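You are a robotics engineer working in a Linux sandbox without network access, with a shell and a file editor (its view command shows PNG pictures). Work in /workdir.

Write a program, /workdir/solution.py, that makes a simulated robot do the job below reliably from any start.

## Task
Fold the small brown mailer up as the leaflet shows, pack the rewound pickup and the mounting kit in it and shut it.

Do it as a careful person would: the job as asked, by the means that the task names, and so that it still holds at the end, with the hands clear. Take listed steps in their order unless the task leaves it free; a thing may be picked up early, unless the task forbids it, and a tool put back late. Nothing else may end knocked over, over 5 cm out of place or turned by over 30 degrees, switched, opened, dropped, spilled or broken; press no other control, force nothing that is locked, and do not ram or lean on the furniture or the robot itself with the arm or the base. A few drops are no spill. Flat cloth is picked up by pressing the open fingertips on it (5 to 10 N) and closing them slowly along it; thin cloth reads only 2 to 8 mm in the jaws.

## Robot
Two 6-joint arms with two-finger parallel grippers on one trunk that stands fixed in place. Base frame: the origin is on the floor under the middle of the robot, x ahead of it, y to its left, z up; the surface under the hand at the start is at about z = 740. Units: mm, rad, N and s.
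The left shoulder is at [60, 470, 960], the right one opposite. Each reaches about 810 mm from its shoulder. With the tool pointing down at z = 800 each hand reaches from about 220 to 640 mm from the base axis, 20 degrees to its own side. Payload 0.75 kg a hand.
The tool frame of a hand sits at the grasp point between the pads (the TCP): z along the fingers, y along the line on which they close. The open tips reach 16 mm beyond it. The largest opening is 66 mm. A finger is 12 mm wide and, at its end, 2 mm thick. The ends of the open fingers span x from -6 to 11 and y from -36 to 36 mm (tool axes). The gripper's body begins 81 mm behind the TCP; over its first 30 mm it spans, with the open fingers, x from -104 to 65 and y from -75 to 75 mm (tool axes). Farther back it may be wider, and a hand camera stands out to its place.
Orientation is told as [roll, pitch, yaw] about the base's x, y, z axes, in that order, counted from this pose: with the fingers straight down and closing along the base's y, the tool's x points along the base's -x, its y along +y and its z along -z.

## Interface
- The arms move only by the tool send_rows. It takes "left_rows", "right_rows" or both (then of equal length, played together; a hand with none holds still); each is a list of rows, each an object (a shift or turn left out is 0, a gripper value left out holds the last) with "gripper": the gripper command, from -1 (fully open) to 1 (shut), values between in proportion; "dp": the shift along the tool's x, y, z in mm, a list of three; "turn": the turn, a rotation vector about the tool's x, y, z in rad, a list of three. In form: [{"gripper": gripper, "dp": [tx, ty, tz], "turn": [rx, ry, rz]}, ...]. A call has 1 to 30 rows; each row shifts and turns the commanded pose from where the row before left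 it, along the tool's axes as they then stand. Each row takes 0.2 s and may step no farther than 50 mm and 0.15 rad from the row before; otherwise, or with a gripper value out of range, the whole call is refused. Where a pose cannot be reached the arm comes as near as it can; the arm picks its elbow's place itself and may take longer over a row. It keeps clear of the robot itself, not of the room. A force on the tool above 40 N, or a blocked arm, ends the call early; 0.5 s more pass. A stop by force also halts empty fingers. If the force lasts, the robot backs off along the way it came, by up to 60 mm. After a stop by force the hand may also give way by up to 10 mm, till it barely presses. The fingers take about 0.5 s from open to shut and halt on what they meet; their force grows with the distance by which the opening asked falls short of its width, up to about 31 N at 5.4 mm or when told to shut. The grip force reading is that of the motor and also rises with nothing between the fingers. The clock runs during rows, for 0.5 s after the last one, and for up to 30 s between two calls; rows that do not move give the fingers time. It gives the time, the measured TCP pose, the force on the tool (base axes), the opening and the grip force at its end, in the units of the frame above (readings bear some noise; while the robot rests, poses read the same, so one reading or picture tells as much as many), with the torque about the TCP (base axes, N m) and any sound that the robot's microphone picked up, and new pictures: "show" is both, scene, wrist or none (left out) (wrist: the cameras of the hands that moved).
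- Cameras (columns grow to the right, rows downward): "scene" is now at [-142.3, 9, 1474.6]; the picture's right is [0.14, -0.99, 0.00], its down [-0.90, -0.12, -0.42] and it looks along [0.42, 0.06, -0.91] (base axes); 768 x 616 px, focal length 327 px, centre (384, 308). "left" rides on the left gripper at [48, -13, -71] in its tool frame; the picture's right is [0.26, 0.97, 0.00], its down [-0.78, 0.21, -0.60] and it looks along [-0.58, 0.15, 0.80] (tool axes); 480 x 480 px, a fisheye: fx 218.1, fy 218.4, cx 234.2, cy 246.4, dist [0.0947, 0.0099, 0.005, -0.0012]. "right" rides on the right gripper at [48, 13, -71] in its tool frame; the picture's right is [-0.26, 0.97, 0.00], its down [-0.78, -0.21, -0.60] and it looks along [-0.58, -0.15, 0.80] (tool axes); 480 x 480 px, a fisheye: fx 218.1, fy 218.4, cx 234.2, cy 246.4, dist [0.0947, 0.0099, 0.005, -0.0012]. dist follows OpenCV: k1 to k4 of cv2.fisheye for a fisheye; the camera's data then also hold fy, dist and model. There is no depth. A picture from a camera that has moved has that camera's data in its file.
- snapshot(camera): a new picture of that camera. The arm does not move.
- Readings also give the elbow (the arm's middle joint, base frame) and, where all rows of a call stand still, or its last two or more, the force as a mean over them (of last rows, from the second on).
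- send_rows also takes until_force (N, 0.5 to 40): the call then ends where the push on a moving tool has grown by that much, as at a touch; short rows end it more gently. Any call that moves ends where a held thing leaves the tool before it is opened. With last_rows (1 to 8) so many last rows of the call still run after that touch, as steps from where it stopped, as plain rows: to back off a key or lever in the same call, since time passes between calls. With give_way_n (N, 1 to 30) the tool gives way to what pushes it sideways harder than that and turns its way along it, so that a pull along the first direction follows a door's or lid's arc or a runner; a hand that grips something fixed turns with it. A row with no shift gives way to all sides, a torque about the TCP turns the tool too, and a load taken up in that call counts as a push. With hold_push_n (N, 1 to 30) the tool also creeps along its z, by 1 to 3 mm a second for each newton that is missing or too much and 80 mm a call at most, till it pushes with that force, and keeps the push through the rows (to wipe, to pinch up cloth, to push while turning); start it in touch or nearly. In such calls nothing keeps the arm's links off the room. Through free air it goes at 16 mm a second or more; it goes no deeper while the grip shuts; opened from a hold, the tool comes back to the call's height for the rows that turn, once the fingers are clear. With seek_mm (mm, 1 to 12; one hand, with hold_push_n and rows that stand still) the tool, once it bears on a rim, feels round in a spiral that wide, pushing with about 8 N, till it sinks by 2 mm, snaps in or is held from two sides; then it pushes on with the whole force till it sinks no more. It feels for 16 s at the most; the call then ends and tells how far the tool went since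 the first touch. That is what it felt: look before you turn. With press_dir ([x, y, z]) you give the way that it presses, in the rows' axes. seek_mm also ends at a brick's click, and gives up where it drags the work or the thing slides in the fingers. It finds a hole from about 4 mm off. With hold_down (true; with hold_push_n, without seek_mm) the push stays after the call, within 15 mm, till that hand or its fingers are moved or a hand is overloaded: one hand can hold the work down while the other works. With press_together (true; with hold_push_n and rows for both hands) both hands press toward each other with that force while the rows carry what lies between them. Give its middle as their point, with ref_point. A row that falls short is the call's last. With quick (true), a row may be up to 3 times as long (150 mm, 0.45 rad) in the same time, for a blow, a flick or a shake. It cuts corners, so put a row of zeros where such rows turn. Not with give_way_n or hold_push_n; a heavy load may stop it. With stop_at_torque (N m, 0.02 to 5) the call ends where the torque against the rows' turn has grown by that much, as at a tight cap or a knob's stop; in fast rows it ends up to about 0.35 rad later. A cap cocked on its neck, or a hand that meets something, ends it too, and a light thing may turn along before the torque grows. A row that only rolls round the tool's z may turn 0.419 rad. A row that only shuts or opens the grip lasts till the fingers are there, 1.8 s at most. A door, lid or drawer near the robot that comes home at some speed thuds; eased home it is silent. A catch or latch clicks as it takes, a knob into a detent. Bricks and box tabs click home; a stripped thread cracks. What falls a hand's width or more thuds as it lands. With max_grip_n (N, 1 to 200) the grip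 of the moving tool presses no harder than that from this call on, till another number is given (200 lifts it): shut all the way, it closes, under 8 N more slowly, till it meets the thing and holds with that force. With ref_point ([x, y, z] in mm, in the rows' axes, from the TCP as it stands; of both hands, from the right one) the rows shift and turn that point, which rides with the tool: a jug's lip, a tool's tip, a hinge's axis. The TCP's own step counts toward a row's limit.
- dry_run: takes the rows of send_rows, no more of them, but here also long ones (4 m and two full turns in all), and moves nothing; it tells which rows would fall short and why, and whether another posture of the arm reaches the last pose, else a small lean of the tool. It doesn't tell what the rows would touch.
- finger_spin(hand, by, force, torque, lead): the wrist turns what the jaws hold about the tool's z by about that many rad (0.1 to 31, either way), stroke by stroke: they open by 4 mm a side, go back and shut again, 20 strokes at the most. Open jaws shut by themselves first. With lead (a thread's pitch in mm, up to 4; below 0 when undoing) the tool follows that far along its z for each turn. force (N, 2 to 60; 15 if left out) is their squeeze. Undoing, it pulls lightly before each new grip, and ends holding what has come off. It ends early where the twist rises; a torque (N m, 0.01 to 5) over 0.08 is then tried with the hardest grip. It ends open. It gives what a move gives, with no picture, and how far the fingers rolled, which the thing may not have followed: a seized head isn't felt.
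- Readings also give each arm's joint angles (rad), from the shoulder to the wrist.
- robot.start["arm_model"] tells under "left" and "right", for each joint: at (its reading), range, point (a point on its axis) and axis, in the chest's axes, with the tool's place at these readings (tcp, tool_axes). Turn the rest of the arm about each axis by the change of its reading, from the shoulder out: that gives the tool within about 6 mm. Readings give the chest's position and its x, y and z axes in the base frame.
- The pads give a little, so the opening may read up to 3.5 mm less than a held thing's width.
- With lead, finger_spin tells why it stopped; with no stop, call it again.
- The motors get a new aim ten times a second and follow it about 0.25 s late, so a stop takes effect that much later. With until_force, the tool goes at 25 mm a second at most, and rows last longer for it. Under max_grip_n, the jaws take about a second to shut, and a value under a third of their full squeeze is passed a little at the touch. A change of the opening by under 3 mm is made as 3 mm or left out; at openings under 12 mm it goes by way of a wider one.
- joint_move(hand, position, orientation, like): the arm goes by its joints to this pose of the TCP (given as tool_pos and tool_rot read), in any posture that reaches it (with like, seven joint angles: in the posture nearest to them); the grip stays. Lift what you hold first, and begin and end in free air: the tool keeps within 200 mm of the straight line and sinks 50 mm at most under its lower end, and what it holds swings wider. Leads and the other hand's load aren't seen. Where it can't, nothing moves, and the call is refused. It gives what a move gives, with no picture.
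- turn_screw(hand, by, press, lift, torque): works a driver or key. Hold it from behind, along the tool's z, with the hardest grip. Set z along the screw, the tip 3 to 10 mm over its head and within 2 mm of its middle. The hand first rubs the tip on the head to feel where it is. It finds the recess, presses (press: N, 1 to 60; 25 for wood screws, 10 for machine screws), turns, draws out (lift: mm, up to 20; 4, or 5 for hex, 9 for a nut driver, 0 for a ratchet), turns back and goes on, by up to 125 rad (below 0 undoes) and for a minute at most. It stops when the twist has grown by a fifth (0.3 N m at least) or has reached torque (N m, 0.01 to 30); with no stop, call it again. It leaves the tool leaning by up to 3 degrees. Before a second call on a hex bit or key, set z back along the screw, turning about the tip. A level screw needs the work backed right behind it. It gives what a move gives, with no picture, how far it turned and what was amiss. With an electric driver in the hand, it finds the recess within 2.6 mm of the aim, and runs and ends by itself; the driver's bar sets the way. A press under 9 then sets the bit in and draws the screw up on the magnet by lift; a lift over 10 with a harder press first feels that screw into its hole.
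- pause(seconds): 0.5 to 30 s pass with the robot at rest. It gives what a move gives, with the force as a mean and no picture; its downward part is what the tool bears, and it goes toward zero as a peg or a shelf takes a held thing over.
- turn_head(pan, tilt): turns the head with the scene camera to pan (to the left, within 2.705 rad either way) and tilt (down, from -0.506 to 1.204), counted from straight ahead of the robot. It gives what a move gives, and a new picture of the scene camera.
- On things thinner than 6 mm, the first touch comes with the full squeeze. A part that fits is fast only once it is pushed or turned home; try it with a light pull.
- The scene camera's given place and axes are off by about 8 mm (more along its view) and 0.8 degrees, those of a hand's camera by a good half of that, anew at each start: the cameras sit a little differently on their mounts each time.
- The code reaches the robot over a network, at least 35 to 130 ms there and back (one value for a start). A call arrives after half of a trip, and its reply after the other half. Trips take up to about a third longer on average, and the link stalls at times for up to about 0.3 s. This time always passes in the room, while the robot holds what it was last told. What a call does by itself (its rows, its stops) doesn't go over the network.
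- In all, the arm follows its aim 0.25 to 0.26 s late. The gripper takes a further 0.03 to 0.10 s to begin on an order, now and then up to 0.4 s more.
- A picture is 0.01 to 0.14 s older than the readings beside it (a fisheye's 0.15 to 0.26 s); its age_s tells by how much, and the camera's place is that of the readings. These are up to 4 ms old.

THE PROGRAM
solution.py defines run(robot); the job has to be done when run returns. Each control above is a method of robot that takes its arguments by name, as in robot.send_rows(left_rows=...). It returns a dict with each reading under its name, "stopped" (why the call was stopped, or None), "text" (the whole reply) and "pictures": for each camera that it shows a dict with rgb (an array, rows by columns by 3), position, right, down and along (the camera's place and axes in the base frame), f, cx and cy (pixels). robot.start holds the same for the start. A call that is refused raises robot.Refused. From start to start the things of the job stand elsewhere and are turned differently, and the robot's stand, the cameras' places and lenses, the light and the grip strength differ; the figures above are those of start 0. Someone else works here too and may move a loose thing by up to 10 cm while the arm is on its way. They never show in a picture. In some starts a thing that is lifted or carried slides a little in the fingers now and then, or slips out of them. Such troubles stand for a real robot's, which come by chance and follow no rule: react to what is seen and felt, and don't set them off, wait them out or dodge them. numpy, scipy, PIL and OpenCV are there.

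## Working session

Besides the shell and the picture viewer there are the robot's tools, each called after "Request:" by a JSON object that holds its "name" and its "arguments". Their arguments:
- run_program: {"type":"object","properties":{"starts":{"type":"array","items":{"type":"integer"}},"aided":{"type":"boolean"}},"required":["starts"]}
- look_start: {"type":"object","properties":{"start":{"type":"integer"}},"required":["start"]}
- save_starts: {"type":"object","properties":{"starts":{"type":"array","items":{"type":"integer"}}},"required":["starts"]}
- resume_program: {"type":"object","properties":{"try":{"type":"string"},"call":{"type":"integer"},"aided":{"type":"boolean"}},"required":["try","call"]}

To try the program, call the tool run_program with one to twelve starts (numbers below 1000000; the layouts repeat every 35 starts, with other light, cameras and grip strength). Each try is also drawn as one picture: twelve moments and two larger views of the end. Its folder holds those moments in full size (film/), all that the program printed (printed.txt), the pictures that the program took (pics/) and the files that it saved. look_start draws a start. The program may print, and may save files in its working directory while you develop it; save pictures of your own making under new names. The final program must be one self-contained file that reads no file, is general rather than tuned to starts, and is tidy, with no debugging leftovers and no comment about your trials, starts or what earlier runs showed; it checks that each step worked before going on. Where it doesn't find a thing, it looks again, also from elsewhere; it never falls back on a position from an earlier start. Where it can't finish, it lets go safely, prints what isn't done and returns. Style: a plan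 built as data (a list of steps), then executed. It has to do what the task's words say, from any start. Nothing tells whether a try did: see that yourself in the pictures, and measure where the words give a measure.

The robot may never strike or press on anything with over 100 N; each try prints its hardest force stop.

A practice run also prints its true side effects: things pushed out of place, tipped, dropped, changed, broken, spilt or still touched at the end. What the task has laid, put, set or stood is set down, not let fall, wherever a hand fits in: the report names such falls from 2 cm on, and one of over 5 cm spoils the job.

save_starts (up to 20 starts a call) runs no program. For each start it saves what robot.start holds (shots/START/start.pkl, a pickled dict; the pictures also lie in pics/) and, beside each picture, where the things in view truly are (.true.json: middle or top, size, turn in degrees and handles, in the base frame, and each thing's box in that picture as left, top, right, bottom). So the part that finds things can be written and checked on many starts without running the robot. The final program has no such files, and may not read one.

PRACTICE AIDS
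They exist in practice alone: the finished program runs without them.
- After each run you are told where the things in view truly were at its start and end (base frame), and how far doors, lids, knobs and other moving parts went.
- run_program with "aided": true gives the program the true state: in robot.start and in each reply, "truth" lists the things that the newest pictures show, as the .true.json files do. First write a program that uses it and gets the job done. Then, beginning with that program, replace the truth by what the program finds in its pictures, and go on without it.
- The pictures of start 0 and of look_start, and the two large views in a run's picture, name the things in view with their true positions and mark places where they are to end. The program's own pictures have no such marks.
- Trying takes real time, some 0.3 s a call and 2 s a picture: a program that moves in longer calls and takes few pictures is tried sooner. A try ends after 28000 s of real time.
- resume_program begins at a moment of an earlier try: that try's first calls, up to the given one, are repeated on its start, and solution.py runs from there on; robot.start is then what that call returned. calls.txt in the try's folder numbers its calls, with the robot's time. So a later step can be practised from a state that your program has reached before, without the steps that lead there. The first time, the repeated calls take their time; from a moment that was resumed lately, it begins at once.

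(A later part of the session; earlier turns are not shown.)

```bash
cd /workdir; cat f/arm.py f/job.py
```

```text
LAG = vec(0.003, 0.0095, 0.0075, 0.002, 0.0035, 0.002)
LAG_BY_LOAD = vec(0.0, 0.00125, 0.0, 0.0, 0.0, 0.0)
SAG = vec(0.0, 0.0029, 0.002, 0.009, 0.007, 0.0)
STIFF = vec(130.0, 185.0, 400.0, 90.0, 110.0, 20.0)
EASY_LOW = vec(-2.9, -1.7, 0.35, -2.9, 0.2, -2.99)
PLATE_FRONT, PLATE_TOP = 170.0, 833.0
TIP = vec(2.9, 0.0, 16.0)


def weight_torque(hand, q):
    T, axes, points = chain(hand, q)
    links = ((0.8, (points[1] + points[2]) / 2, 2), (0.9, (points[2] + points[3]) / 2, 3),
             (0.9, points[3] + T[:3, 2] * 90, 5))
    torque = np.zeros(6)
    for mass, at, n in links:
        lever = at - points[:n]
        torque[:n] += mass * 9.81e-3 * (axes[:n, 1] * lever[:, 0] - axes[:n, 0] * lever[:, 1])
    return torque


def aim(z, x):
    """Axes of a tool that points along z, with its x as near to x as can be."""
    z = unit(z)
    x = unit(np.asarray(x, float) - z * np.dot(x, z))
    return np.column_stack([x, np.cross(z, x), z])


def at(R, point, tip=TIP):
    return pose(R, np.asarray(point, float) - R @ tip)


def blend(A, B, t):
    w = rotvec(A[:3, :3].T @ B[:3, :3])
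    return pose(A[:3, :3] @ rot(w, t), A[:3, 3] + (B[:3, 3] - A[:3, 3]) * t)


def gap(A, B):
    return np.linalg.norm(A[:3, 3] - B[:3, 3]), np.linalg.norm(rotvec(A[:3, :3].T @ B[:3, :3]))


def line(A, B, step, turn=0.1):
    d, a = gap(A, B)
    n = max(1, math.ceil(max(d / step, a / turn)))
    return [blend(A, B, (i + 1) / n) for i in range(n)]


class Arm:
    """One arm: what its readings truly mean, and which commands bring it where it is wanted."""

    def __init__(self, hand, start):
        self.hand = hand
        self.offset = np.zeros(6)
        self.shift = np.zeros(3)
        self.read(start)
        self.command = read_pose(start, hand)
        self.mount = inv(self.command) @ View(start["pictures"][hand]).T
        self.goal = self.now()
        self.grip = -1.0

    def read(self, reply):
        self.q = ik(self.hand, read_pose(reply, self.hand), read_joints(reply, self.hand))
        self.opening = reply[self.hand + "_opening"]
        self.force = vec(*reply[self.hand + "_contact_force"])

    def correct(self, offset, shift):
        q = self.joints(self.goal)
        self.offset, self.shift = offset, shift
        self.goal = self.true_pose(q)

    def true_pose(self, q):
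        return moved(fk(self.hand, q + self.offset), self.shift)

    def now(self):
        return self.true_pose(self.q)

    def joints(self, T):
        q = ik(self.hand, moved(T, -self.shift)) - self.offset
        q[5] = wrap(q[5])
        return q

    def can_take(self, T, margin=25.0):
        """Whether the arm reaches a pose at ease, with the gripper clear of the robot's base plate."""
        q = self.joints(T)
        if gap(self.true_pose(q), T)[0] > 1 or np.any(q < EASY_LOW) or np.any(q > HIGH - 0.06):
            return False
        corners = apply(T, hull_corners(self.hand))
        return np.maximum(corners[:, 0] - PLATE_FRONT, corners[:, 2] - PLATE_TOP).min() > margin

    def lag(self, q):
        return LAG + LAG_BY_LOAD * np.abs(weight_torque(self.hand, q))

    def strain(self):
        """How far each joint lies short of its command, the weight's part aside."""
        return wrap(ik(self.hand, self.command) - self.q) + SAG * weight_torque(self.hand, self.q)

    def commands(self, path, push=None, lead=1.0):
        """Commanded poses along a path: each joint is led by its friction, and by a wanted push."""
        before, out = self.q, []
        side = np.clip(self.strain() / self.lag(self.q), -1, 1)
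        for T in path:
            q = self.joints(T)
            side = np.clip(side + (q - before) / (LAG * 0.15), -1, 1)
            c = q + self.lag(q) * side * lead - SAG * weight_torque(self.hand, q)
            if push is not None:
                c += jacobian(self.hand, q)[:3].T @ push * 1e-3 / STIFF
            out.append(fk(self.hand, np.clip(c, LOW + 0.005, HIGH - 0.005)))
            before = q
        return out


class Setback(Exception):
    """A step didn't go as it should."""


def need(condition, complaint):
    if not condition:
        raise Setback(complaint)


class Rig:
    def __init__(self, robot):
        self.robot = robot
        self.reply = robot.start
        self.arms = {hand: Arm(hand, robot.start) for hand in SIDE}
        self.clicks = 0

    def take(self, reply):
        self.reply = reply
        self.clicks += sum(row.count("click") for row in reply["text"].splitlines() if row.startswith("heard"))
        for arm in self.arms.values():
            arm.read(reply)

    def wait(self, seconds):
        self.take(self.robot.pause(seconds=seconds))

    def sync(self, hand, T=None):
        """A move by the joints, after which the commanded pose is known."""
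        arm = self.arms[hand]
        q = arm.q if T is None else arm.joints(T)
        C = fk(hand, q)
        R = C[:3, :3] @ np.diag([-1.0, 1.0, -1.0])
        angles = [math.atan2(R[2, 1], R[2, 2]), -math.asin(R[2, 0]), math.atan2(R[1, 0], R[0, 0])]
        like = np.insert(q * np.where([1, 0, 0, 1, 0, 1], -SIDE[hand], 1), 2, 0.0)
        arm.command, arm.goal = C, arm.true_pose(q)
        self.take(self.robot.joint_move(hand=hand, position=C[:3, 3].tolist(), orientation=angles,
                                        like=like.tolist()))

    def play(self, commands, grips=None, rest=0, ramp=False, **options):
        """Sends each hand through its commanded poses, together."""
        grips = grips or {}
        hands = list(dict.fromkeys([*commands, *grips]))
        count = max([len(c) for c in commands.values()] + [1])
        poses = {h: [self.arms[h].command] for h in hands}
        for i in range(count):
            ends = {h: commands[h][min(i, len(commands[h]) - 1)] if h in commands else poses[h][-1] for h in hands}
            parts = max(len(line(poses[h][-1], ends[h], 49.0, 0.147)) for h in hands)
            for h in hands:
                poses[h] += [blend(poses[h][-1], ends[h], (k + 1) / parts) for k in range(parts)]
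        moving = len(poses[hands[0]]) - 1
        ramps = {h: np.linspace(self.arms[h].grip if ramp else g, g, moving + 1)[1:] for h, g in grips.items()}
        for h in hands:
            poses[h] += [poses[h][-1]] * rest
        for first in range(0, len(poses[hands[0]]) - 1, 30):
            rows = {}
            for h in hands:
                part = poses[h][first:first + 31]
                steps = [inv(A) @ B for A, B in zip(part, part[1:])]
                rows[h + "_rows"] = [{"dp": D[:3, 3].tolist(), "turn": rotvec(D[:3, :3]).tolist()} for D in steps]
                for row, grip in zip(rows[h + "_rows"], ramps.get(h, [])[first:]):
                    self.arms[h].grip = row["gripper"] = float(grip)
                self.arms[h].command = part[-1]
            self.take(self.robot.send_rows(**rows, **options))
            if self.reply["stopped"]:
                for arm in self.arms.values():
                    if arm.hand in hands or "measured" in self.reply["stopped"]:
                        arm.command, arm.goal = read_pose(self.reply, arm.hand), arm.now()
                raise Setback("a move was stopped: " + self.reply["stopped"])

    def trace(self, paths, push=None, grips=None, **options):
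        """Sends each hand along its path of true tool poses."""
        for hand, path in paths.items():
            self.arms[hand].goal = path[-1]
        self.play({h: self.arms[h].commands(path, push) for h, path in paths.items()}, grips, **options)

    def follow(self, hand, poses, step=12.0, push=None, grip=None, **options):
        """Straight lines through true tool poses."""
        path = [self.arms[hand].goal]
        for T in poses:
            path += line(path[-1], T, step)
        self.trace({hand: path[1:]}, push, None if grip is None else {hand: grip}, **options)

    def travel(self, hand, T, grip=None):
        """Through free air, joint by joint."""
        arm = self.arms[hand]
        a, b = arm.q, arm.joints(T)
        n = max(len(line(arm.now(), T, 42.0, 0.135)), math.ceil(abs(b[5] - a[5]) / 0.135))
        path = [arm.true_pose(a + (b - a) * (i + 1) / n) for i in range(n - 1)] + [T]
        self.trace({hand: path}, None, None if grip is None else {hand: grip})
        if np.abs(arm.strain()).max() > 0.06:
            self.wait(0.5)
            if np.abs(arm.strain()).max() > 0.05:
                self.sync(hand)
                self.follow(hand, [T])

    def relax(self, hand, push=None):
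        """Commands the place where the arm stands, so that it presses with the given push only."""
        arm = self.arms[hand]
        arm.goal = arm.now()
        self.play({hand: arm.commands([arm.goal], push, lead=0.0)})

    def settle(self, hand, within=1.2, tries=3):
        """Takes out what is left between the tool and its goal."""
        arm = self.arms[hand]
        for _ in range(tries):
            if np.linalg.norm(apply(arm.now(), TIP) - apply(arm.goal, TIP)) < within:
                return
            miss = arm.joints(arm.goal) - arm.q
            strain, lag = arm.strain(), arm.lag(arm.q)
            turning = (miss * strain < 0.3 * lag * np.abs(miss)) & (np.abs(miss) > 0.0015)
            step = miss + np.where(turning, np.sign(miss) * lag * 0.9 - strain, 0)
            self.play({hand: [fk(hand, ik(hand, arm.command) + step)]})


def jaws(opening):
    return 1.0 - opening / 33.0


def rounded(length, width, height, radius):
    """Points around the top of a block with rounded corners, and their outward normals."""
    turn = np.linspace(0, 2 * math.pi, 64, endpoint=False) + 0.05
    half = vec(length, width) / 2
    ray = np.c_[np.cos(turn), np.sin(turn)]
    ray *= half / np.abs(ray).max(1, keepdims=True)
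    core = np.clip(ray, radius - half, half - radius)
    normal = (ray - core) / np.linalg.norm(ray - core, axis=1, keepdims=True)
    return np.c_[core + normal * radius, np.full(64, height)], np.c_[normal, np.zeros(64)]


def blue_cue(inside, outside):
    return np.tanh((outside[..., 1] - inside[..., 1]) / 0.5) * (inside[..., 2] < 0.25) * (outside[..., 2] > 0.3)


def cream_cue(inside, outside):
    paler = outside[..., 1] - inside[..., 1] + 0.7 * np.minimum(inside[..., 0] - outside[..., 0], 0.5)
    return np.tanh(paler / 0.4) * (inside[..., 1] > -0.08) * (inside[..., 0] > 4.3) * (outside[..., 1] > -0.1)


Thing = namedtuple("Thing", "length width height corner side cue enough grip_height grip_force")
THINGS = {
    "board": Thing(120, 160, 8, 2, 4, card_cue, 0.45, None, None),
    "kit": Thing(56, 40, 16, 2, 8, blue_cue, 0.2, 2.0, 9),
    "pickup": Thing(70, 18, 17, 8, 0, cream_cue, 0.5, 4.5, 16),
}


class Job(Rig):
    """The robot with what it knows of the table."""

    def __init__(self, robot):
        Rig.__init__(self, robot)
        self.tracker = Tracker(self.arms)
        self.holds = {}
        self.places = {}
        self.packed = set()
        self.fetched_from = None
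        self.attempt = 0
        self.board_home = None
        self.clutter = np.zeros((0, 2))

    @property
    def box(self):
        return self.tracker.box

    def fold(self, name):
        return self.tracker.fold(name)

    def expect(self, name, angle, spread):
        self.tracker.expect(name, angle, spread)

    def shoot(self, *cameras):
        self.wait(0.6)
        return [Shot(name, self.robot.snapshot(camera=name)["pictures"][name], self.arms) for name in cameras]

    def look(self, *hands, shift=3.0, guesses=({},)):
        """Brings the mailer's place and folds up to date; gives how far it had moved."""
        tracker, before, shots = self.tracker, self.box, self.shoot("scene", *hands)
        tracker.loosen(shift)
        guess = tracker.state()
        share = tracker.update(shots, 1 + int(shift // 4), guesses)
        if share < 0.6:
            near = tracker.state()
            tracker.restore(guess)
            tracker.hunt(shots[0], guess[0][PLACE], 130, 0.7)
            wide = tracker.update(shots, 4, guesses)
            if wide < share + 0.05:
                tracker.restore(near)
            share = max(share, wide)
        if share < 0.4:
            tracker.restore(guess)
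            raise Setback("the mailer doesn't look as it should")
        distance, turn = gap(before, self.box)
        return distance + turn * 100

    def spot(self, shot, name, centre, reach, turn=math.pi / 2, floor=0.0):
        """The best place for a thing in a shot, and how well it fits there."""
        thing = THINGS[name]
        points, normals = rounded(thing.length, thing.width, floor + thing.height, thing.corner)
        C = self.tracker.camera(shot)
        coarse = min(thing.width / 4, 8.0) * (1 if np.max(reach) > 40 else 0.6)
        return search(shot, C, points, normals, thing.cue, centre, reach, turn, coarse, thing.side)

    def note_clutter(self, shot):
        """Keeps the places on the far part of the table where something other than wood or card shows."""
        cells = lattice((620, -100), (140, 400), (5, 5))
        points = np.c_[cells, np.full(len(cells), TABLE)]
        tones = shot.sample(shot.project(points[None], self.tracker.camera(shot)))[0]
        wood = np.median(tones[cells[:, 0] < 520], axis=0)
        white = (tones[:, 2] < 0.55 * wood[2]) & (tones[:, 0] > wood[0] + 0.15)
        off_board = np.linalg.norm(cells - self.places["board"][:2], axis=1) > 115
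        self.clutter = cells[(white | (tones[:, 1] > wood[1] + 0.25)) & off_board]

    def room_ahead(self, y, half_width):
        ahead = np.sort(self.clutter[np.abs(self.clutter[:, 1] - y) < half_width, 0])
        return ahead[10] - 3 if len(ahead) > 10 else 760.0
```

```bash
cd /workdir; sed -n 1,400p f/skills.py
```

```text
OUT, BACK, UP = EX, EY, EZ
OTHER = {"left": "right", "right": "left"}
SQUARE = -math.pi / 2
STATION_Y = 18.0
BOARD_ASIDE_Y = -345.0
SET_TIME = 10.0


def cos(degrees):
    return math.cos(math.radians(degrees))


def sin(degrees):
    return math.sin(math.radians(degrees))


def lean(out=0.0, back=0.0):
    """The fingers' direction when the hand leans outward and toward the lid by these angles."""
    a = math.hypot(out, back) + 1e-9
    return -vec(out / a * sin(a), back / a * sin(a), cos(a))


def own(job, hand, v):
    """A direction told in the mailer's frame, with X toward the hand's own side."""
    return job.box[:3, :3] @ (np.asarray(v, float) * vec(-SIDE[hand], 1, 1))


def put(job, hand, point, z, x, finger=None, opening=0.0):
    """The tool's pose with its tip, or that of the finger on one side, at a point told as for own()."""
    R = aim(own(job, hand, z), own(job, hand, x))
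    tip = TIP if finger is None else TIP + EY * np.sign(R[:, 1] @ own(job, hand, finger)) * opening / 2
    return at(R, job.box[:3, 3] + own(job, hand, point), tip)


def drawn_back(T, distance):
    return moved(T, -T[:3, 2] * distance)


def parking(hand):
    return at(aim(-EZ, -EY * SIDE[hand]), (330, 480 * SIDE[hand], 930))


def park(job, hand):
    let_go(job, hand)
    if gap(job.arms[hand].goal, parking(hand))[0] > 45:
        job.travel(hand, parking(hand), grip=-1)


def ready(job, hand, x):
    """Brings a hand beside the mailer, rolled for what comes next, where its camera sees that side."""
    let_go(job, hand)
    T = put(job, hand, (190, -10, 120), lean(20), x)
    if max(np.divide(gap(job.arms[hand].goal, T), (15, 0.1))) > 1:
        job.travel(hand, T)


def inspect(job, hand, x, shift=3.0):
    ready(job, hand, x)
    job.look(hand, shift=shift)


def overview(job, hand, x, y):
    """Brings a hand to where its camera sees a place on the table from above."""
    R = aim(vec(0, -0.3 * SIDE[hand], -1), EY * SIDE[hand])
    job.travel(hand, at(R, (np.clip(x, 330, 440), np.clip(y * SIDE[hand] + 120, 100, 480) * SIDE[hand], 900)), grip=-1)


def find(job, name, centre, reach, floor=0.0):
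    """Looks for a thing with the scene camera, and then with the right hand's."""
    for camera in ("scene", "right"):
        if camera == "right":
            overview(job, camera, *centre[:2])
        place, fit = job.spot(job.shoot(camera)[0], name, centre, reach, floor=floor)
        if fit > THINGS[name].enough:
            job.places[name] = place
            return place
    raise Setback("the %s wasn't found" % name)


def survey(job):
    for hand in SIDE:
        job.sync(hand, parking(hand))
    cameras = ["left", "scene"] if job.attempt else ["scene"]
    if job.attempt:
        overview(job, "left", 380, 100 * job.attempt)
    shots, fresh = job.shoot(*cameras), job.tracker.state()
    job.tracker.hunt(shots[0], (380, 150, SQUARE), 260, 1.2)
    if job.tracker.update(shots, tries=6) < 0.5:
        job.tracker.restore(fresh)
        raise Setback("the flat mailer wasn't found")
    find(job, "board", (400, -170, 0), 230)
    job.note_clutter(shots[-1])


def viewpoint(job, hand, R, shot):
    """The place from which a hand, turned this way, sees most of the blank from near by."""
    arm, rim = job.arms[hand], apply(job.box, RIM_POINT[~RIM_CREASE][::5])
    far_limit = job.room_ahead(100, 300) - 55

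    def worth(T):
        corners = apply(T, hull_corners(hand))
        if corners[:, 0].max() > far_limit or corners[:, 2].min() < TABLE + 60 or not arm.can_take(T, 55):
            return 0.0
        points = apply(inv(T @ arm.mount), rim)
        uv = shot.pixels(points)
        return np.sum((shot.within(uv) & (uv[:, 1] < 225)) / np.maximum(np.linalg.norm(points, axis=1), 200))

    poses = [at(R, (x, y * SIDE[hand], z)) for x, y, z in lattice((380, 140, 850), (90, 200, 25), (30, 40, 25))]
    best = max(poses, key=worth)
    return best if worth(best) > 0.04 else None


def calibrate(job, hand):
    """Learns where the arm truly is from its camera's views of the flat blank."""
    views = [(15, 0, OUT), (30, -20, OUT), (45, 5, -BACK), (5, 15, -BACK), (45, 0, -OUT), (40, -10, BACK), (5, -20, BACK)]
    park(job, OTHER[hand])
    job.look()
    mirror, lens = rot(EZ, SQUARE) @ np.diag([-SIDE[hand], 1, 1]), View(job.robot.start["pictures"][hand])
    tracker, before, good = job.tracker, job.tracker.state(), 0
    for out, back, x in views[job.attempt:] + views[:job.attempt]:
        T = viewpoint(job, hand, aim(mirror @ lean(out, back), mirror @ x), lens)
        if T is None:
            continue
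        job.travel(hand, T, grip=-1)
        guess, shots = tracker.state(), job.shoot(hand)
        if tracker.update(shots, tries=10 if good < 2 else 2) > 0.55:
            good += 1
        else:
            tracker.restore(guess)
            job.look()
    if good < 4:
        tracker.restore(before)
        raise Setback("the %s camera's views don't fit the mailer" % hand)


def slide(job, hand, A, B, top):
    """Presses the open fingertips on something flat and draws it from A to B, poses at the table's level."""
    job.follow(hand, [moved(A, EZ * (top + 10))], step=15)
    job.follow(hand, [moved(A, EZ * (top - 3))], step=5)
    beyond = unit(B[:3, 3] - A[:3, 3]) * 6
    job.follow(hand, [moved(B, EZ * (top - 2) + beyond)], step=10, push=-EZ * 8)
    job.follow(hand, [moved(B, EZ * (top + 70))], step=25)


def free_spot(job, R):
    """The point near the board's middle where the open fingertips have most room between the goods."""
    board = on_table(*job.places["board"])

    def room(point):
        tips, rooms = point + np.outer((-34, 34), R[:, 1]), [18.0]
        for name in ("kit", "pickup"):
            if name in job.places:
                local = np.abs(apply(inv(on_table(*job.places[name])), tips))[:, :2]
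                size = vec(THINGS[name].length + 10, THINGS[name].width) / 2
                rooms.append(np.linalg.norm(np.maximum(local - size, 0), axis=1).min())
        return min(rooms) - 0.1 * np.linalg.norm(point - board[:3, 3])

    return max((apply(board, (0, y, 0)) for y in range(-60, 61, 3)), key=room)


def shift_board(job, goal, within):
    arm = job.arms["right"]
    for _ in range(4):
        park(job, "right")
        place = find(job, "board", job.places["board"], 130)
        turn = 0.0 if len(goal) < 3 else wrap(2 * (goal[2] - place[2])) / 2
        if math.dist(place[:2], goal[:2]) < within and abs(turn) < 0.2:
            return
        job.places = {"board": place}
        for name in {"kit", "pickup"} - job.packed:
            find(job, name, place, 170, floor=THINGS["board"].height)
        carry = on_table(*goal[:2], place[2] + turn) @ inv(on_table(*place))
        axes = [aim(vec(-0.1, 0.2, -1), on_table(*place)[:3, 1] * s) for s in (1, -1)]
        choices = [at(R, free_spot(job, R)) for R in axes]
        choices = [A for A in choices if arm.can_take(A, 15) and arm.can_take(carry @ A, 15)]
        need(choices, "the board is out of reach")
        A = min(choices, key=lambda A: abs(arm.joints(A)[5]))
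        job.travel("right", moved(A, EZ * 55), grip=-1)
        job.board_home = place if job.board_home is None else job.board_home
        slide(job, "right", A, carry @ A, THINGS["board"].height)
        job.places["board"] = vec(*goal[:2], place[2] + turn)
    raise Setback("the board didn't go where it should")


def set_board_aside(job):
    shift_board(job, (min(400.0, job.room_ahead(BOARD_ASIDE_Y, 100) - 110), BOARD_ASIDE_Y), 20)


def station_x(job, flat):
    """How far out to work: as far as the front wall needs, but with the flat lid short of what stands there."""
    room = job.room_ahead(STATION_Y, 120)
    wanted = np.clip(room - 315, 385, 398)
    return np.clip(room - 278, 305, wanted) if flat else wanted


def station(job, flat=False):
    """Drags the unfinished mailer to where both hands can work on it."""
    goal = on_table(station_x(job, flat), STATION_Y, SQUARE)
    pin = (103, 80) if flat else (140, 0)

    def press(hand, M, height):
        R = aim(vec(0, -0.55 * SIDE[hand], -1), -EY * SIDE[hand])
        return at(R, apply(M, (-SIDE[hand] * pin[0], pin[1], height)))

    for tries in range(6):
        distance, turn = gap(job.box, goal)
        if distance < 8 + 2 * tries and turn < 0.04 + 0.01 * tries:
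            return
        for hand in SIDE:
            let_go(job, hand)
        if all(job.arms[hand].can_take(press(hand, job.box, 2)) for hand in SIDE):
            for hand in SIDE:
                if gap(job.arms[OTHER[hand]].goal, press(hand, job.box, 30))[0] < 190:
                    park(job, OTHER[hand])
                job.travel(hand, press(hand, job.box, 30), grip=1)
            if job.look(*SIDE) > 12:
                continue
            job.trace({hand: line(job.arms[hand].goal, press(hand, job.box, 2), 6) for hand in SIDE})
            path = line(job.box, moved(goal, unit(goal[:3, 3] - job.box[:3, 3]) * 7), 8, 0.04)
            job.trace({hand: [press(hand, M, 3) for M in path] for hand in SIDE}, -EZ * 6)
            job.trace({hand: line(job.arms[hand].goal, press(hand, goal, 50), 20) for hand in SIDE})
            job.tracker.reset(PLACE, (*goal[:2, 3], SQUARE), (3, 3, 0.03))
            job.look(*SIDE, shift=9)
        else:
            hand = "left" if job.box[1, 3] > 0 else "right"
            park(job, OTHER[hand])
            A = at(aim(vec(0, -0.3 * SIDE[hand], -1), -EY * SIDE[hand]), apply(job.box, (0, 45 * flat, 0)))
            shift = goal[:3, 3] + EY * 50 * SIDE[hand] - job.box[:3, 3]
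            job.travel(hand, moved(A, EZ * 90), grip=-1)
            slide(job, hand, A, moved(A, shift), CARD)
            job.tracker.x[:2] += shift[:2] * 0.9
            job.look(hand, shift=20)
    raise Setback("the mailer didn't go where it should")


def centre_blank(job):
    job.look()
    station(job, flat=True)


PRESS_SPOTS = {
    "base, back": (69, 15, 47, 60),
    "base, front": (69, -27, 47, 46),
    "base, middle": (69, 0, 49, 30),
    "flap": (134, 0, 44, 60),
}


def hold_down(job, spot, hand="right"):
    """Presses the mailer on the table with two fingertips set apart."""
    if job.holds.get(hand) == spot:
        return
    X, Y, out, opening = PRESS_SPOTS[spot]
    if hand in job.holds:
        let_go(job, hand, 15)
    else:
        ready(job, hand, OUT)
    low = 5.5 * sin(out)
    P = lambda height: put(job, hand, (X, Y, height + low), lean(out), OUT)
    job.travel(hand, drawn_back(P(10), 25), grip=jaws(opening))
    need(job.look(OTHER[hand]) < 15, "the mailer has moved")
    job.follow(hand, [P(10), P(2)], step=6)
    job.holds[hand] = spot
    job.relax(hand, -EZ * 20)
    need(apply(job.arms[hand].now(), TIP)[2] < TABLE + 9 + low, "the hand didn't come down on the card")


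def front_grip(job, hand):
    return put(job, hand, (38, -53, 48), lean(45), -OUT)


def slide_box(job, hand, x, y):
    """With the front wall in the jaws, sets the box square at a place and holds it down there."""
    distance, turn = gap(job.box, on_table(x, y, SQUARE))
    if distance > 14 or turn > 0.07:
        job.tracker.reset(PLACE, (x, y, SQUARE), (6, 6, 0.03))
        job.follow(hand, [front_grip(job, hand)], step=8)
    job.relax(hand, -EZ * 10)


def hold_front(job, hand, x):
    if job.holds.get(hand) == "front wall":
        return
    inspect(job, hand, -OUT)
    job.travel(hand, moved(front_grip(job, hand), EZ * 40), grip=jaws(24))
    need(job.look(hand) < 12, "the mailer has moved")
    job.follow(hand, [front_grip(job, hand)], step=8)
    job.holds[hand] = "front wall"
    job.play({}, {hand: 1}, rest=3)
    slide_box(job, hand, x, STATION_Y)


def backstop_path(job, hand):
    P = lambda off: put(job, hand, (24, 58 + off, 38), lean(52, 29), OUT)
    return [moved(P(0), own(job, hand, (170, -20, 70))), moved(P(20), own(job, hand, (70, 0, 20))), P(15), P(-1)]


def let_go(job, hand, far=70.0):
    hold, arm = job.holds.pop(hand, None), job.arms[hand]
    if hold == "front wall":
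        job.relax(hand)
        job.play({}, {hand: jaws(13)}, rest=1)
        job.follow(hand, [drawn_back(moved(arm.goal, EZ * up), back) for up, back in ((15, 15), (20, 100))], step=15)
    elif hold in THINGS:
        if holding(job, hold):
            job.follow(hand, [moved(arm.goal, EZ * (TABLE + 105 - arm.goal[2, 3]))], step=15)
            job.travel(hand, moved(job.fetched_from, EZ * 80))
            job.follow(hand, [job.fetched_from], step=8)
        release(job, hold)
    elif hold == "back wall":
        job.follow(hand, backstop_path(job, hand)[-2::-1], step=15)
    elif hold:
        job.follow(hand, [drawn_back(moved(arm.goal, EZ * 10), back) for back in (0, far)], step=20)


def scoop(job, hand, panel, edge, radius, x, top=75.0):
    """The outer finger presses on a flat flap's cut edge and takes it up along its arc by friction."""
    arm, grip, press = job.arms[hand], 42, 11 + job.attempt
    P = lambda p, opening=grip: put(job, hand, vec(*edge, 0) + p, lean(4), x, OUT, opening)
    outward = lambda t: OUT * cos(t) + UP * sin(t)
    arc = lambda t, less: outward(t) * (radius - less) - OUT * radius
    job.travel(hand, P(UP * 25 + OUT * 5, 66), grip=-1)
    job.look(hand)
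    job.follow(hand, [P(UP * height + OUT * 5, 66) for height in (10, -2)], step=4)
    job.relax(hand, -EZ * 4)
    job.play({}, {hand: jaws(grip)}, rest=1)
    ground = apply(arm.now(), TIP)[2] - apply(P(vec(0, 0, 0)), TIP)[2]
    job.follow(hand, [P(arc(0, press) + UP * min(ground - 1, 2))], step=6)
    job.expect(panel, 15, 12)
    lifted = angle = 0.0
    while angle < top:
        lifted += min(3 + lifted / 6, 10)
        angle = math.degrees(lifted / radius)
        job.follow(hand, [P(arc(angle, np.interp(angle, [20, 70], [press, press / 2])))], step=4)
        if angle < 30 and (arm.now()[:3, 3] - arm.goal[:3, 3]) @ own(job, hand, outward(angle)) < 2.5:
            break
    job.follow(hand, [P(arc(angle, -12)), P(arc(angle, -12) + UP * 15)], step=8)
    job.expect(panel, max(0.45 * (angle - 11), 0), 14)
    inspect(job, hand, x)


def lift_ear(job, wall):
    """Bends up the left ear of a wall, so that the jaws get round it."""
    ear, s = "left %s ear" % wall, 1 if wall == "back" else -1
    if job.attempt:
        job.look()
    station(job, flat=wall == "back")
    for _ in range(5):
        if job.fold(ear) > 20 or job.fold(wall) > 15:
            return
        ready(job, "left", -BACK)
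        hold_down(job, "base, " + wall)
        scoop(job, "left", ear, (126, 76 * s), 46, -BACK)
    raise Setback("the ear didn't come up")


def raise_wall(job, wall):
    """Takes a wall by its ear and folds it far over, so that it stands when it springs back."""
    hand, ear, s = "left", "left %s ear" % wall, 1 if wall == "back" else -1

    def P(angle, deep=11):
        along, out = vec(0, s * cos(angle), sin(angle)), -lean(47)
        across = unit(out - along * (along @ out))
        return put(job, hand, vec(80, s * 51.5, 1.5) + across * 35 + along * 27 - out * deep, -out, along)

    if job.attempt:
        inspect(job, hand, -BACK, shift=8)
    if job.fold(wall) > 62:
        return
    if job.attempt:
        lift_ear(job, wall)
    hold_down(job, "flap")
    start = max(job.fold(wall), 0)
    job.travel(hand, moved(P(start, -35), EZ * 10), grip=jaws(26 + start / 3))
    job.follow(hand, [P(start, -22), P(start)], step=8)
    job.play({}, {hand: 1}, rest=3)
    for name, angle, spread in ((wall, 45, 20), (ear, 15, 14), ("right %s ear" % wall, 0, 8)):
        job.expect(name, angle, spread)
    job.follow(hand, [P(angle) for angle in np.arange(start + 5, 179, 7.5)], step=6)
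    job.wait(SET_TIME)
    job.follow(hand, [P(angle) for angle in np.linspace(170, 88, 7)], step=6)
    job.play({}, {hand: jaws(30)}, rest=1)
    job.follow(hand, [P(88, -60)], step=20)
    job.expect(wall, 60, 28)
    inspect(job, hand, -BACK, shift=6)
    need(job.fold(wall) > 62, "the wall didn't stay up")


def steady(job, hand):
    """The other hand holds the mailer for work on this hand's side."""
    if hand == "right":
        let_go(job, "right")
        hold_front(job, "left", station_x(job, False))
    elif "right" not in job.holds:
        job.look()
        station(job)
        ready(job, "left", BACK - OUT)
        hold_down(job, "flap")
```

```bash
cd /workdir; sed -n 400,780p f/skills.py; cat f/plan.py
```

```text
        hold_down(job, "flap")


def fold_ear(job, hand, wall):
    """Sweeps a standing wall's ear in, well past square."""
    s, ear = 1 if wall == "back" else -1, "%s %s ear" % (hand, wall)
    facing = "%s %s ear" % (hand, "front" if wall == "back" else "back")

    def P(angle):
        t = job.fold(wall) + np.interp(angle, [10, 50, 110, 140], [0, 5, 5, -2])
        up, inward = vec(0, s * cos(t), sin(t)), vec(0, -s * sin(t), cos(t))
        along, behind = OUT * cos(angle) + inward * sin(angle), OUT * sin(angle) - inward * cos(angle)
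        point = vec(80, s * 51.5, 1.5) + up * 13 + along * 35 + behind * (2.5 + 4.5 * abs(cos(angle)))
        return put(job, hand, point, lean(45, -np.interp(angle, [30, 130], [0, 17]) * (s > 0)), BACK)

    steady(job, hand)
    inspect(job, hand, BACK - OUT)
    for far in (146, 156, 164):
        if job.fold(ear) > 68:
            return
        start = min(job.fold(ear), 60) - 28
        job.travel(hand, drawn_back(P(start), 50), grip=1)
        job.follow(hand, [P(start)], step=12)
        job.expect(ear, 60, 28)
        job.expect(facing, job.fold(facing), 4 + job.fold(facing) / 12)
        job.follow(hand, [P(angle) for angle in np.linspace(start, far, 14)[1:]], step=8)
        job.wait(SET_TIME)
        job.follow(hand, [drawn_back(P(far), 120)], step=12)
        inspect(job, hand, BACK - OUT)
    need(job.fold(ear) > 60, "the ear didn't stay in")


def square_wall(job, wall):
    """Nudges a wall that has sprung back until it stands nearly upright."""
    hand = "left"

    def P(angle, off):
        if wall == "front":
            return put(job, hand, (66, -51.5 - 42 * cos(angle) - off, 42), lean(45, -5), BACK)
        return put(job, hand, (104, 51.5 + 112 * cos(angle) + off, 112), lean(45), BACK)

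    steady(job, hand)
    for far in (95, 99, 104) if wall == "back" else (98, 104, 111):
        start = job.fold(wall)
        if start > 84.5:
            return
        job.travel(hand, drawn_back(P(start, 23), 50), grip=1)
        job.follow(hand, [P(start, 23), P(far, 7)], step=8)
        job.expect(wall, 85, 6)
        job.wait(3)
        job.follow(hand, [P(90, 23), drawn_back(P(90, 23), 50)], step=12)
        inspect(job, hand, BACK - OUT)
    need(job.fold(wall) > 80, "the wall doesn't stand upright")


def side_folds(job, hand):
    return np.cumsum([job.fold(hand + part) for part in (" outer", " top", " inner")])


def astride_side(job, hand, X, z, out, front, opening=0.0):
    """The tool's pose with the tip of the inner finger at (X, z)."""
    return put(job, hand, (X, front / 5, z), lean(out, -front), -BACK, -OUT, opening)


def work_side(job, hand, waypoints):
    for waypoint in waypoints:
        job.follow(hand, [astride_side(job, hand, *waypoint)], step=5, grip=jaws(waypoint[-1]), ramp=True)
        need(gap(job.arms[hand].now(), job.arms[hand].goal)[0] < 17, "the side wall is stuck")


def lift_side(job, hand):
    steady(job, hand)
    ready(job, hand, BACK)
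    if hand == "left":
        hold_down(job, "base, middle")
    for _ in range(5):
        if side_folds(job, hand)[2] > 17:
            return
        job.expect(hand + " top", 3, 5)
        scoop(job, hand, hand + " inner", (205.7, -22), 60, BACK)
    raise Setback("the side flap didn't come up")


def crease_top(job, hand):
    """Raises the side with the shut fingers and presses their back on it, which sets the upper of its two folds."""
    P = lambda X, z, out: astride_side(job, hand, X, z, out, 0)
    outer, top, inner = side_folds(job, hand)
    X = 89.2 + 59.1 * cos(outer) + 6.7 * cos(top) + 59 * cos(inner)
    z = max(59.1 * sin(outer) + 6.7 * sin(top) + 59 * sin(inner) - 23.5, 8)
    job.travel(hand, P(X + 30, z + 40, 40), grip=1)
    job.follow(hand, [P(X, z, 40)])
    job.follow(hand, [P(185, 13, 43), P(152, 19, 47), P(141, 42, 47), P(119, 62, 47)], step=7)
    work_side(job, hand, [(X, z, out, 0, 0) for X, z, out in ((100, 68, 50), (84, 72, 56), (76, 68, 58), (68, 62, 58), (64, 58, 58))])
    job.relax(hand, -EZ * 14)
    job.wait(SET_TIME)
    job.follow(hand, [P(75, 72, 56), P(125, 80, 45)], step=8)


def seat_side(job, hand):
    """Takes the side between the jaws, stands it up and closes it, which brings its tab to the slot."""
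    P = lambda *waypoint: astride_side(job, hand, *waypoint)
    clicks = job.clicks
    job.follow(hand, [P(112, 95, 35, 0, 40)], grip=jaws(40))
    work_side(job, hand, [(90, 52, 35, 0, 40), (75, 64, 35, 3, 40), (62, 68, 32, 6, 38), (57, 62, 24, 10, 32),
                          (62, 52, 14, 14, 26), (65, 40, 8, 20, 24), (65, 24, 0, 26, 24), (66, 14, -3, 26, 22),
                          (70, 13, -3, 26, 17), (73, 12, -3, 26, 12)])
    if job.clicks == clicks:
        job.follow(hand, [P(74, 10, -3, 26, 7)], step=1, grip=jaws(7), ramp=True, rest=3)
    job.play({}, {hand: jaws(24)}, rest=1)
    job.follow(hand, [P(67, 14, 0, 26, 24), P(67, 80, 0, 26, 24)], step=10)


def press_side(job, hand):
    """Presses on top of the doubled wall, which drives its tab home."""
    P = lambda z: put(job, hand, (77.5, 0, z), lean(6, -20), OUT)
    job.follow(hand, [P(85)], grip=1)
    job.follow(hand, [P(70), P(59)], step=4)
    job.relax(hand, -EZ * 16)
    job.wait(1)
    job.follow(hand, [P(85)], step=10)


def roll_side(job, hand):
    """Raises a side, rolls it over the ears and locks it."""
    parts = [hand + part for part in (" outer", " top", " inner")]
    clicks = job.clicks
    crease_top(job, hand)
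    seat_side(job, hand)
    if job.clicks == clicks:
        press_side(job, hand)
    need(job.clicks > clicks, "the side's tab didn't click into its slot")
    for name, angle in zip(parts + [hand + " back ear", hand + " front ear"], (90, 83, 96, 90, 90)):
        job.expect(name, angle, 1)
    inspect(job, hand, -BACK, shift=5)


def fold_wing(job, hand, x):
    """Sweeps a wing of the standing lid round, well past square."""
    wing = hand + " wing"

    def P(angle):
        along, behind = OUT * cos(angle) - BACK * sin(angle), OUT * sin(angle) + BACK * cos(angle)
        hinge = vec(72, 51.5 + 94 * cos(job.fold("back")) + 35 * -sin(job.fold("lid")) - 2 - 3 * cos(angle) * (angle > 10), 94)
        return put(job, hand, hinge + along * 31 + behind * (2.5 + 4.5 * abs(cos(angle))), lean(58), -BACK)

    ready(job, hand, -BACK)
    hold_front(job, OTHER[hand], x)
    job.look(hand, shift=5)
    for far in (160, 168):
        if job.fold(wing) > 72:
            return
        start = min(job.fold(wing), 55) - 30
        job.travel(hand, drawn_back(P(start), 60), grip=1)
        job.follow(hand, [P(start)], step=12)
        job.expect(wing, 60, 28)
        job.follow(hand, [P(angle) for angle in np.linspace(start, far, 14)[1:]], step=8)
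        job.wait(SET_TIME)
        job.follow(hand, [P(angle) for angle in np.linspace(far, 75, 6)] + [drawn_back(P(75), 70)], step=15)
        job.expect("lid", job.fold("lid"), 4)
        inspect(job, hand, -BACK)
    need(job.fold(wing) > 65, "the wing didn't stay in")


def holding(job, name):
    return abs(job.arms["right"].opening - THINGS[name].width) < 6


def release(job, name):
    job.holds.pop("right", None)
    job.play({}, {"right": jaws(THINGS[name].width + 9)}, rest=2, max_grip_n=200)
    job.follow("right", [moved(job.arms["right"].goal, EZ * 25)], step=12)


def lies_within(T, place, half):
    return (np.abs(apply(inv(T), (*place[:2], TABLE))[:2]) < half).all()


def floor_at(job, place):
    """The height of what a thing at this place lies on."""
    if lies_within(job.box, place, (80, 50)):
        return CARD
    return THINGS["board"].height * lies_within(on_table(*job.places["board"]), place, (60, 80))


def in_box(job, X, Y, z):
    """The right hand's pose for goods in the box: it leans to the front to get past the lid."""
    return put(job, "right", (X, Y, z), lean(0, -20), BACK)


def way_in(job, X):
    return [in_box(job, 130, -45, 90), in_box(job, X, -45, 88), in_box(job, X, 0, 86)]


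def peer_into_box(job, name):
    """The thing's place in the box as the right hand sees it from above, or None."""
    place, fit = job.spot(job.shoot("right")[0], name, (*job.box[:2, 3], 0), (45, 70), floor=CARD)
    return place if fit > THINGS[name].enough * 0.8 else None


def grasp(job, name, place):
    """Takes a thing by its long sides, a little above the surface that the fingertips feel beside it."""
    hand, arm, thing, floor = "right", job.arms["right"], THINGS[name], floor_at(job, place)

    def grips(place):
        for s in (1, -1):
            along = on_table(*place)[:3, 0] * s
            yield at(aim(along * sin(20) - EZ * cos(20), along), (*place[:2], TABLE + floor))

    choices = [A for A in grips(place) if arm.can_take(A, 20)]
    need(choices, "the %s is out of reach" % name)
    A = max(choices, key=lambda A: A[:3, 0] @ vec(1, 0.3, 0))
    if floor != CARD:
        job.travel(hand, moved(A, EZ * 80), grip=jaws(thing.width + 26))
        place, fit = job.spot(job.shoot(hand)[0], name, place, 15, 0.2, floor)
        need(fit > thing.enough * 0.8, "the %s has moved" % name)
        A = min(grips(place), key=lambda B: gap(A, B)[1])
    job.follow(hand, [moved(A, EZ * 30), moved(A, EZ * 8)], step=8, grip=jaws(thing.width + 22))
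    job.follow(hand, [moved(A, -EZ * 4)], step=3)
    touch = arm.now()[2, 3] - A[2, 3]
    need(touch < 10, "the fingers came down on the %s" % name)
    job.fetched_from = moved(A, EZ * (touch + thing.grip_height))
    job.follow(hand, [job.fetched_from], step=3)
    job.settle(hand, 1.5, 2)
    job.holds[hand] = name
    job.play({}, {hand: 1}, rest=5, max_grip_n=thing.grip_force)
    need(holding(job, name), "the jaws missed the %s" % name)


def carry(job, name, move, *details, **options):
    """Makes a move with a thing in the right hand, and goes on after a stop if the jaws still hold it."""
    for _ in range(3):
        try:
            move("right", *details, **options)
            return need(holding(job, name), "the %s slipped out" % name)
        except Setback:
            job.wait(0.5)
            need(holding(job, name), "the %s slipped out" % name)
    raise Setback("the way is blocked")


def pack(job, name, X):
    """Sets a thing down on the floor of the box, lengthwise from front to back."""
    hand, thing, place = "right", THINGS[name], None
    if job.holds.get("left") == "front wall":
        slide_box(job, "left", 385, 0)
    ready(job, hand, -BACK)
    park(job, "left")
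    job.look(hand, shift=5)
    way = way_in(job, X)
    if job.attempt:
        job.travel(hand, way[0], grip=jaws(thing.width + 22))
        job.follow(hand, way[1:], step=25)
        place = peer_into_box(job, name)
        if place is None or name in job.packed:
            job.follow(hand, way[1::-1], step=25)
        if place is not None and name in job.packed:
            return
    job.packed.discard(name)
    if place is None:
        park(job, hand)
        grasp(job, name, find(job, name, (390, -200, 0), (170, 270), THINGS["board"].height))
        carry(job, name, job.follow, [moved(job.fetched_from, EZ * 75)], step=15)
        carry(job, name, job.travel, way[0])
        for T in way[1:]:
            carry(job, name, job.follow, [T], step=25)
    else:
        grasp(job, name, place)
    level = CARD + 2 + thing.grip_height
    carry(job, name, job.follow, [in_box(job, X, 4, level + 12)], step=10)
    carry(job, name, job.follow, [in_box(job, X, 4, level - 3)], step=4)
    release(job, name)
    job.packed.add(name)
    job.follow(hand, [in_box(job, X, -10, 76)], step=20)
    place = peer_into_box(job, name)
    job.follow(hand, way[1::-1], step=25)
    need(place is not None, "the %s doesn't lie in the box" % name)


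def fold_tuck(job, x):
    """Pinches the tuck flap from the side, bends it square and brings the lid part of the way down."""
    hand = "left"

    def P(lid, tuck, deep=9):
        way = lambda angle: vec(0, cos(job.fold("back") + angle), sin(job.fold("back") + angle))
        point = vec(66 - deep, 51.5, 1.5) + way(0) * 58.9 + way(lid) * 99.7 + way(lid + tuck) * 27
        return put(job, hand, point, way(lid + tuck) * sin(10) - OUT * cos(10), way(lid + tuck))

    if job.attempt:
        ready(job, hand, -BACK)
        hold_front(job, "right", x)
        job.look(hand, shift=5)
    lid, tuck = job.fold("lid"), job.fold("tuck")
    if tuck > 40:
        return
    job.travel(hand, P(lid, tuck, -60), grip=jaws(30))
    job.follow(hand, [P(lid, tuck)], step=10)
    job.settle(hand)
    job.play({}, {hand: 1}, rest=3)
    job.expect("lid", 18, 12)
    job.expect("tuck", 35, 20)
    job.follow(hand, [P(lid + (15 - lid) * t, tuck + (90 - tuck) * t) for t in np.linspace(0.09, 1, 11)], step=8)
    let_go(job, "right")
    job.follow(hand, [P(angle, 90) for angle in np.linspace(20, 50, 7)], step=6)
    job.wait(4)
    job.follow(hand, [P(angle, 25 + 1.3 * angle) for angle in np.linspace(46, 26, 4)], step=8)
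    job.play({}, {hand: jaws(16)}, rest=1)
    job.follow(hand, [P(26, 59, -50)], step=12)
    ready(job, "right", -OUT)
    job.look(*SIDE, shift=6)
    need(job.fold("tuck") > 35, "the tuck flap didn't stay bent")


def shut_lid(job):
    """With one hand behind the box, the other cages the lid's front corner and steers the flap inside."""
    hand, hinge, cage = "left", vec(-26, 51, 60.4), 41
    along, normal = lambda t: vec(0, -sin(t), cos(t)), lambda t: vec(0, cos(t), sin(t))

    def P(Y, z, lid):
        tip = vec(hinge[0], Y, z)
        tilt = next((t for t in range(60) if (tip + normal(t) * cage - hinge) @ normal(lid) > 0), 60)
        return put(job, hand, tip, lean(max(8, 18 - tilt / 2), -tilt), OUT, -BACK, cage)

    Q = lambda Y, z: put(job, hand, (hinge[0], Y, z), lean(12, -8), OUT, BACK, 60)
    if job.attempt:
        inspect(job, hand, -BACK, shift=8)
    if job.fold("lid") > 85:
        return
    ready(job, "right", -OUT)
    path = backstop_path(job, "right")
    job.travel("right", path[0], grip=1)
    job.holds["right"] = "back wall"
    job.follow("right", path[1:], step=15)
    job.look(hand, shift=4)
    lid = job.fold("lid") + job.fold("back") - 88
    _, Y, z = hinge + along(lid) * 99.7 + along(lid + job.fold("tuck")) * 32
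    job.travel(hand, moved(P(Y, z + 25, lid), own(job, hand, OUT) * 130), grip=jaws(cage))
    job.follow(hand, [P(Y, z + 25, lid)], step=35)
    job.expect("lid", 55, 18)
    job.expect("tuck", 72, 10)
    steering = ((-39, 123, 39), (-38, 106, 44), (-33, 96, 48), (-34, 83, 57), (-36, 75, 67), (-50, 71, 76))
    for waypoint in [(Y, z, lid)] + [waypoint for waypoint in steering if waypoint[1] < z]:
        job.follow(hand, [P(*waypoint)], step=4)
    job.follow(hand, [Q(-16, 71)], step=2, grip=jaws(60), ramp=True)
    job.follow(hand, [Q(-17, 60)], step=4)
    job.relax(hand, -EZ * 12)
    job.wait(SET_TIME)
    job.follow(hand, [Q(-17, 130)], step=12)
    job.expect("lid", 75, 18)
    job.expect("tuck", 85, 8)
    ready(job, hand, OUT)
    ready(job, "right", OUT)
    job.look(*SIDE, shift=8)
    need(job.fold("lid") > 85, "the lid didn't stay shut")


def clear_boards_place(job):
    """Pushes the shut box to the left, out of the board's way."""
    hand = "right"
    for _ in range(3):
        short = job.board_home[1] + 205 - job.box[1, 3]
        if short < 5:
            return
        park(job, "left")
        P = lambda X, z: put(job, hand, (X, 0, z), lean(35), -OUT)
        job.travel(hand, P(115, 70), grip=jaws(60))
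        job.follow(hand, [P(100, 25)], step=15)
        job.follow(hand, [P(80 - short, 25)], step=10)
        job.follow(hand, [P(100 - short, 30), P(160 - short, 110)], step=25)
        job.tracker.x[:2] += own(job, hand, -OUT * (short + 5))[:2]
        job.look(hand, shift=12)


def put_board_back(job):
    shift_board(job, job.board_home, 18)


def stand_clear(job):
    for hand in SIDE:
        park(job, hand)
    job.look()
    need(job.fold("lid") > 85, "the lid has come open")


PLAN = [
    ("find the mailer and the board", survey),
    ("measure the left arm", calibrate, "left"),
    ("measure the right arm", calibrate, "right"),
    ("slide the board aside", set_board_aside),
    ("bring the blank between the hands", centre_blank),
    ("measure the right arm over the blank", calibrate, "right"),
    ("measure the left arm over the blank", calibrate, "left"),
    ("bend up the back wall's ear", lift_ear, "back"),
    ("raise the back wall", raise_wall, "back"),
    ("bend up the front wall's ear", lift_ear, "front"),
    ("raise the front wall", raise_wall, "front"),
    ("fold in the left front ear", fold_ear, "left", "front"),
    ("fold in the left back ear", fold_ear, "left", "back"),
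    ("square the back wall", square_wall, "back"),
    ("square the front wall", square_wall, "front"),
    ("bend up the left side", lift_side, "left"),
    ("roll and lock the left side", roll_side, "left"),
    ("fold in the right front ear", fold_ear, "right", "front"),
    ("fold in the right back ear", fold_ear, "right", "back"),
    ("bend up the right side", lift_side, "right"),
    ("roll and lock the right side", roll_side, "right"),
    ("fold in the right wing", fold_wing, "right", 385),
    ("pack the mounting kit", pack, "kit", -21),
    ("pack the pickup", pack, "pickup", 27),
    ("fold in the left wing", fold_wing, "left", 365),
    ("bend the tuck flap", fold_tuck, 365),
    ("shut the lid", shut_lid),
    ("make room for the board", clear_boards_place),
    ("slide the board back", put_board_back),
    ("take the hands away", stand_clear),
]


def stand_down(job):
    """Frees both hands, the working one first, and takes them up from the table."""
    for hand in sorted(SIDE, key=lambda hand: hand in job.holds):
        arm = job.arms[hand]
        try:
            if hand in job.holds:
                let_go(job, hand)
            elif apply(arm.now(), TIP)[2] < TABLE + 100 or arm.opening < 5:
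                job.relax(hand)
                job.play({}, {hand: jaws(min(max(arm.opening + 8, 18), 66))}, rest=1, max_grip_n=200)
                job.follow(hand, [drawn_back(moved(arm.goal, EZ * 15), 75)], step=15)
            job.sync(hand)
        except (Setback, job.robot.Refused):
            continue


def carry_out(job, skill, details):
    """Tries a step up to three times; gives what went wrong, or None."""
    for job.attempt in range(3):
        try:
            return skill(job, *details)
        except (Setback, job.robot.Refused) as setback:
            trouble = str(setback)
            stand_down(job)
    return trouble


def run(robot):
    job = Job(robot)
    for number, (_, skill, *details) in enumerate(PLAN):
        trouble = carry_out(job, skill, details)
        if trouble:
            print("Gave up: %s. Not done: %s." % (trouble, "; ".join(step[0] for step in PLAN[number:])))
            return
    print("The mailer is folded, packed and shut.")
```

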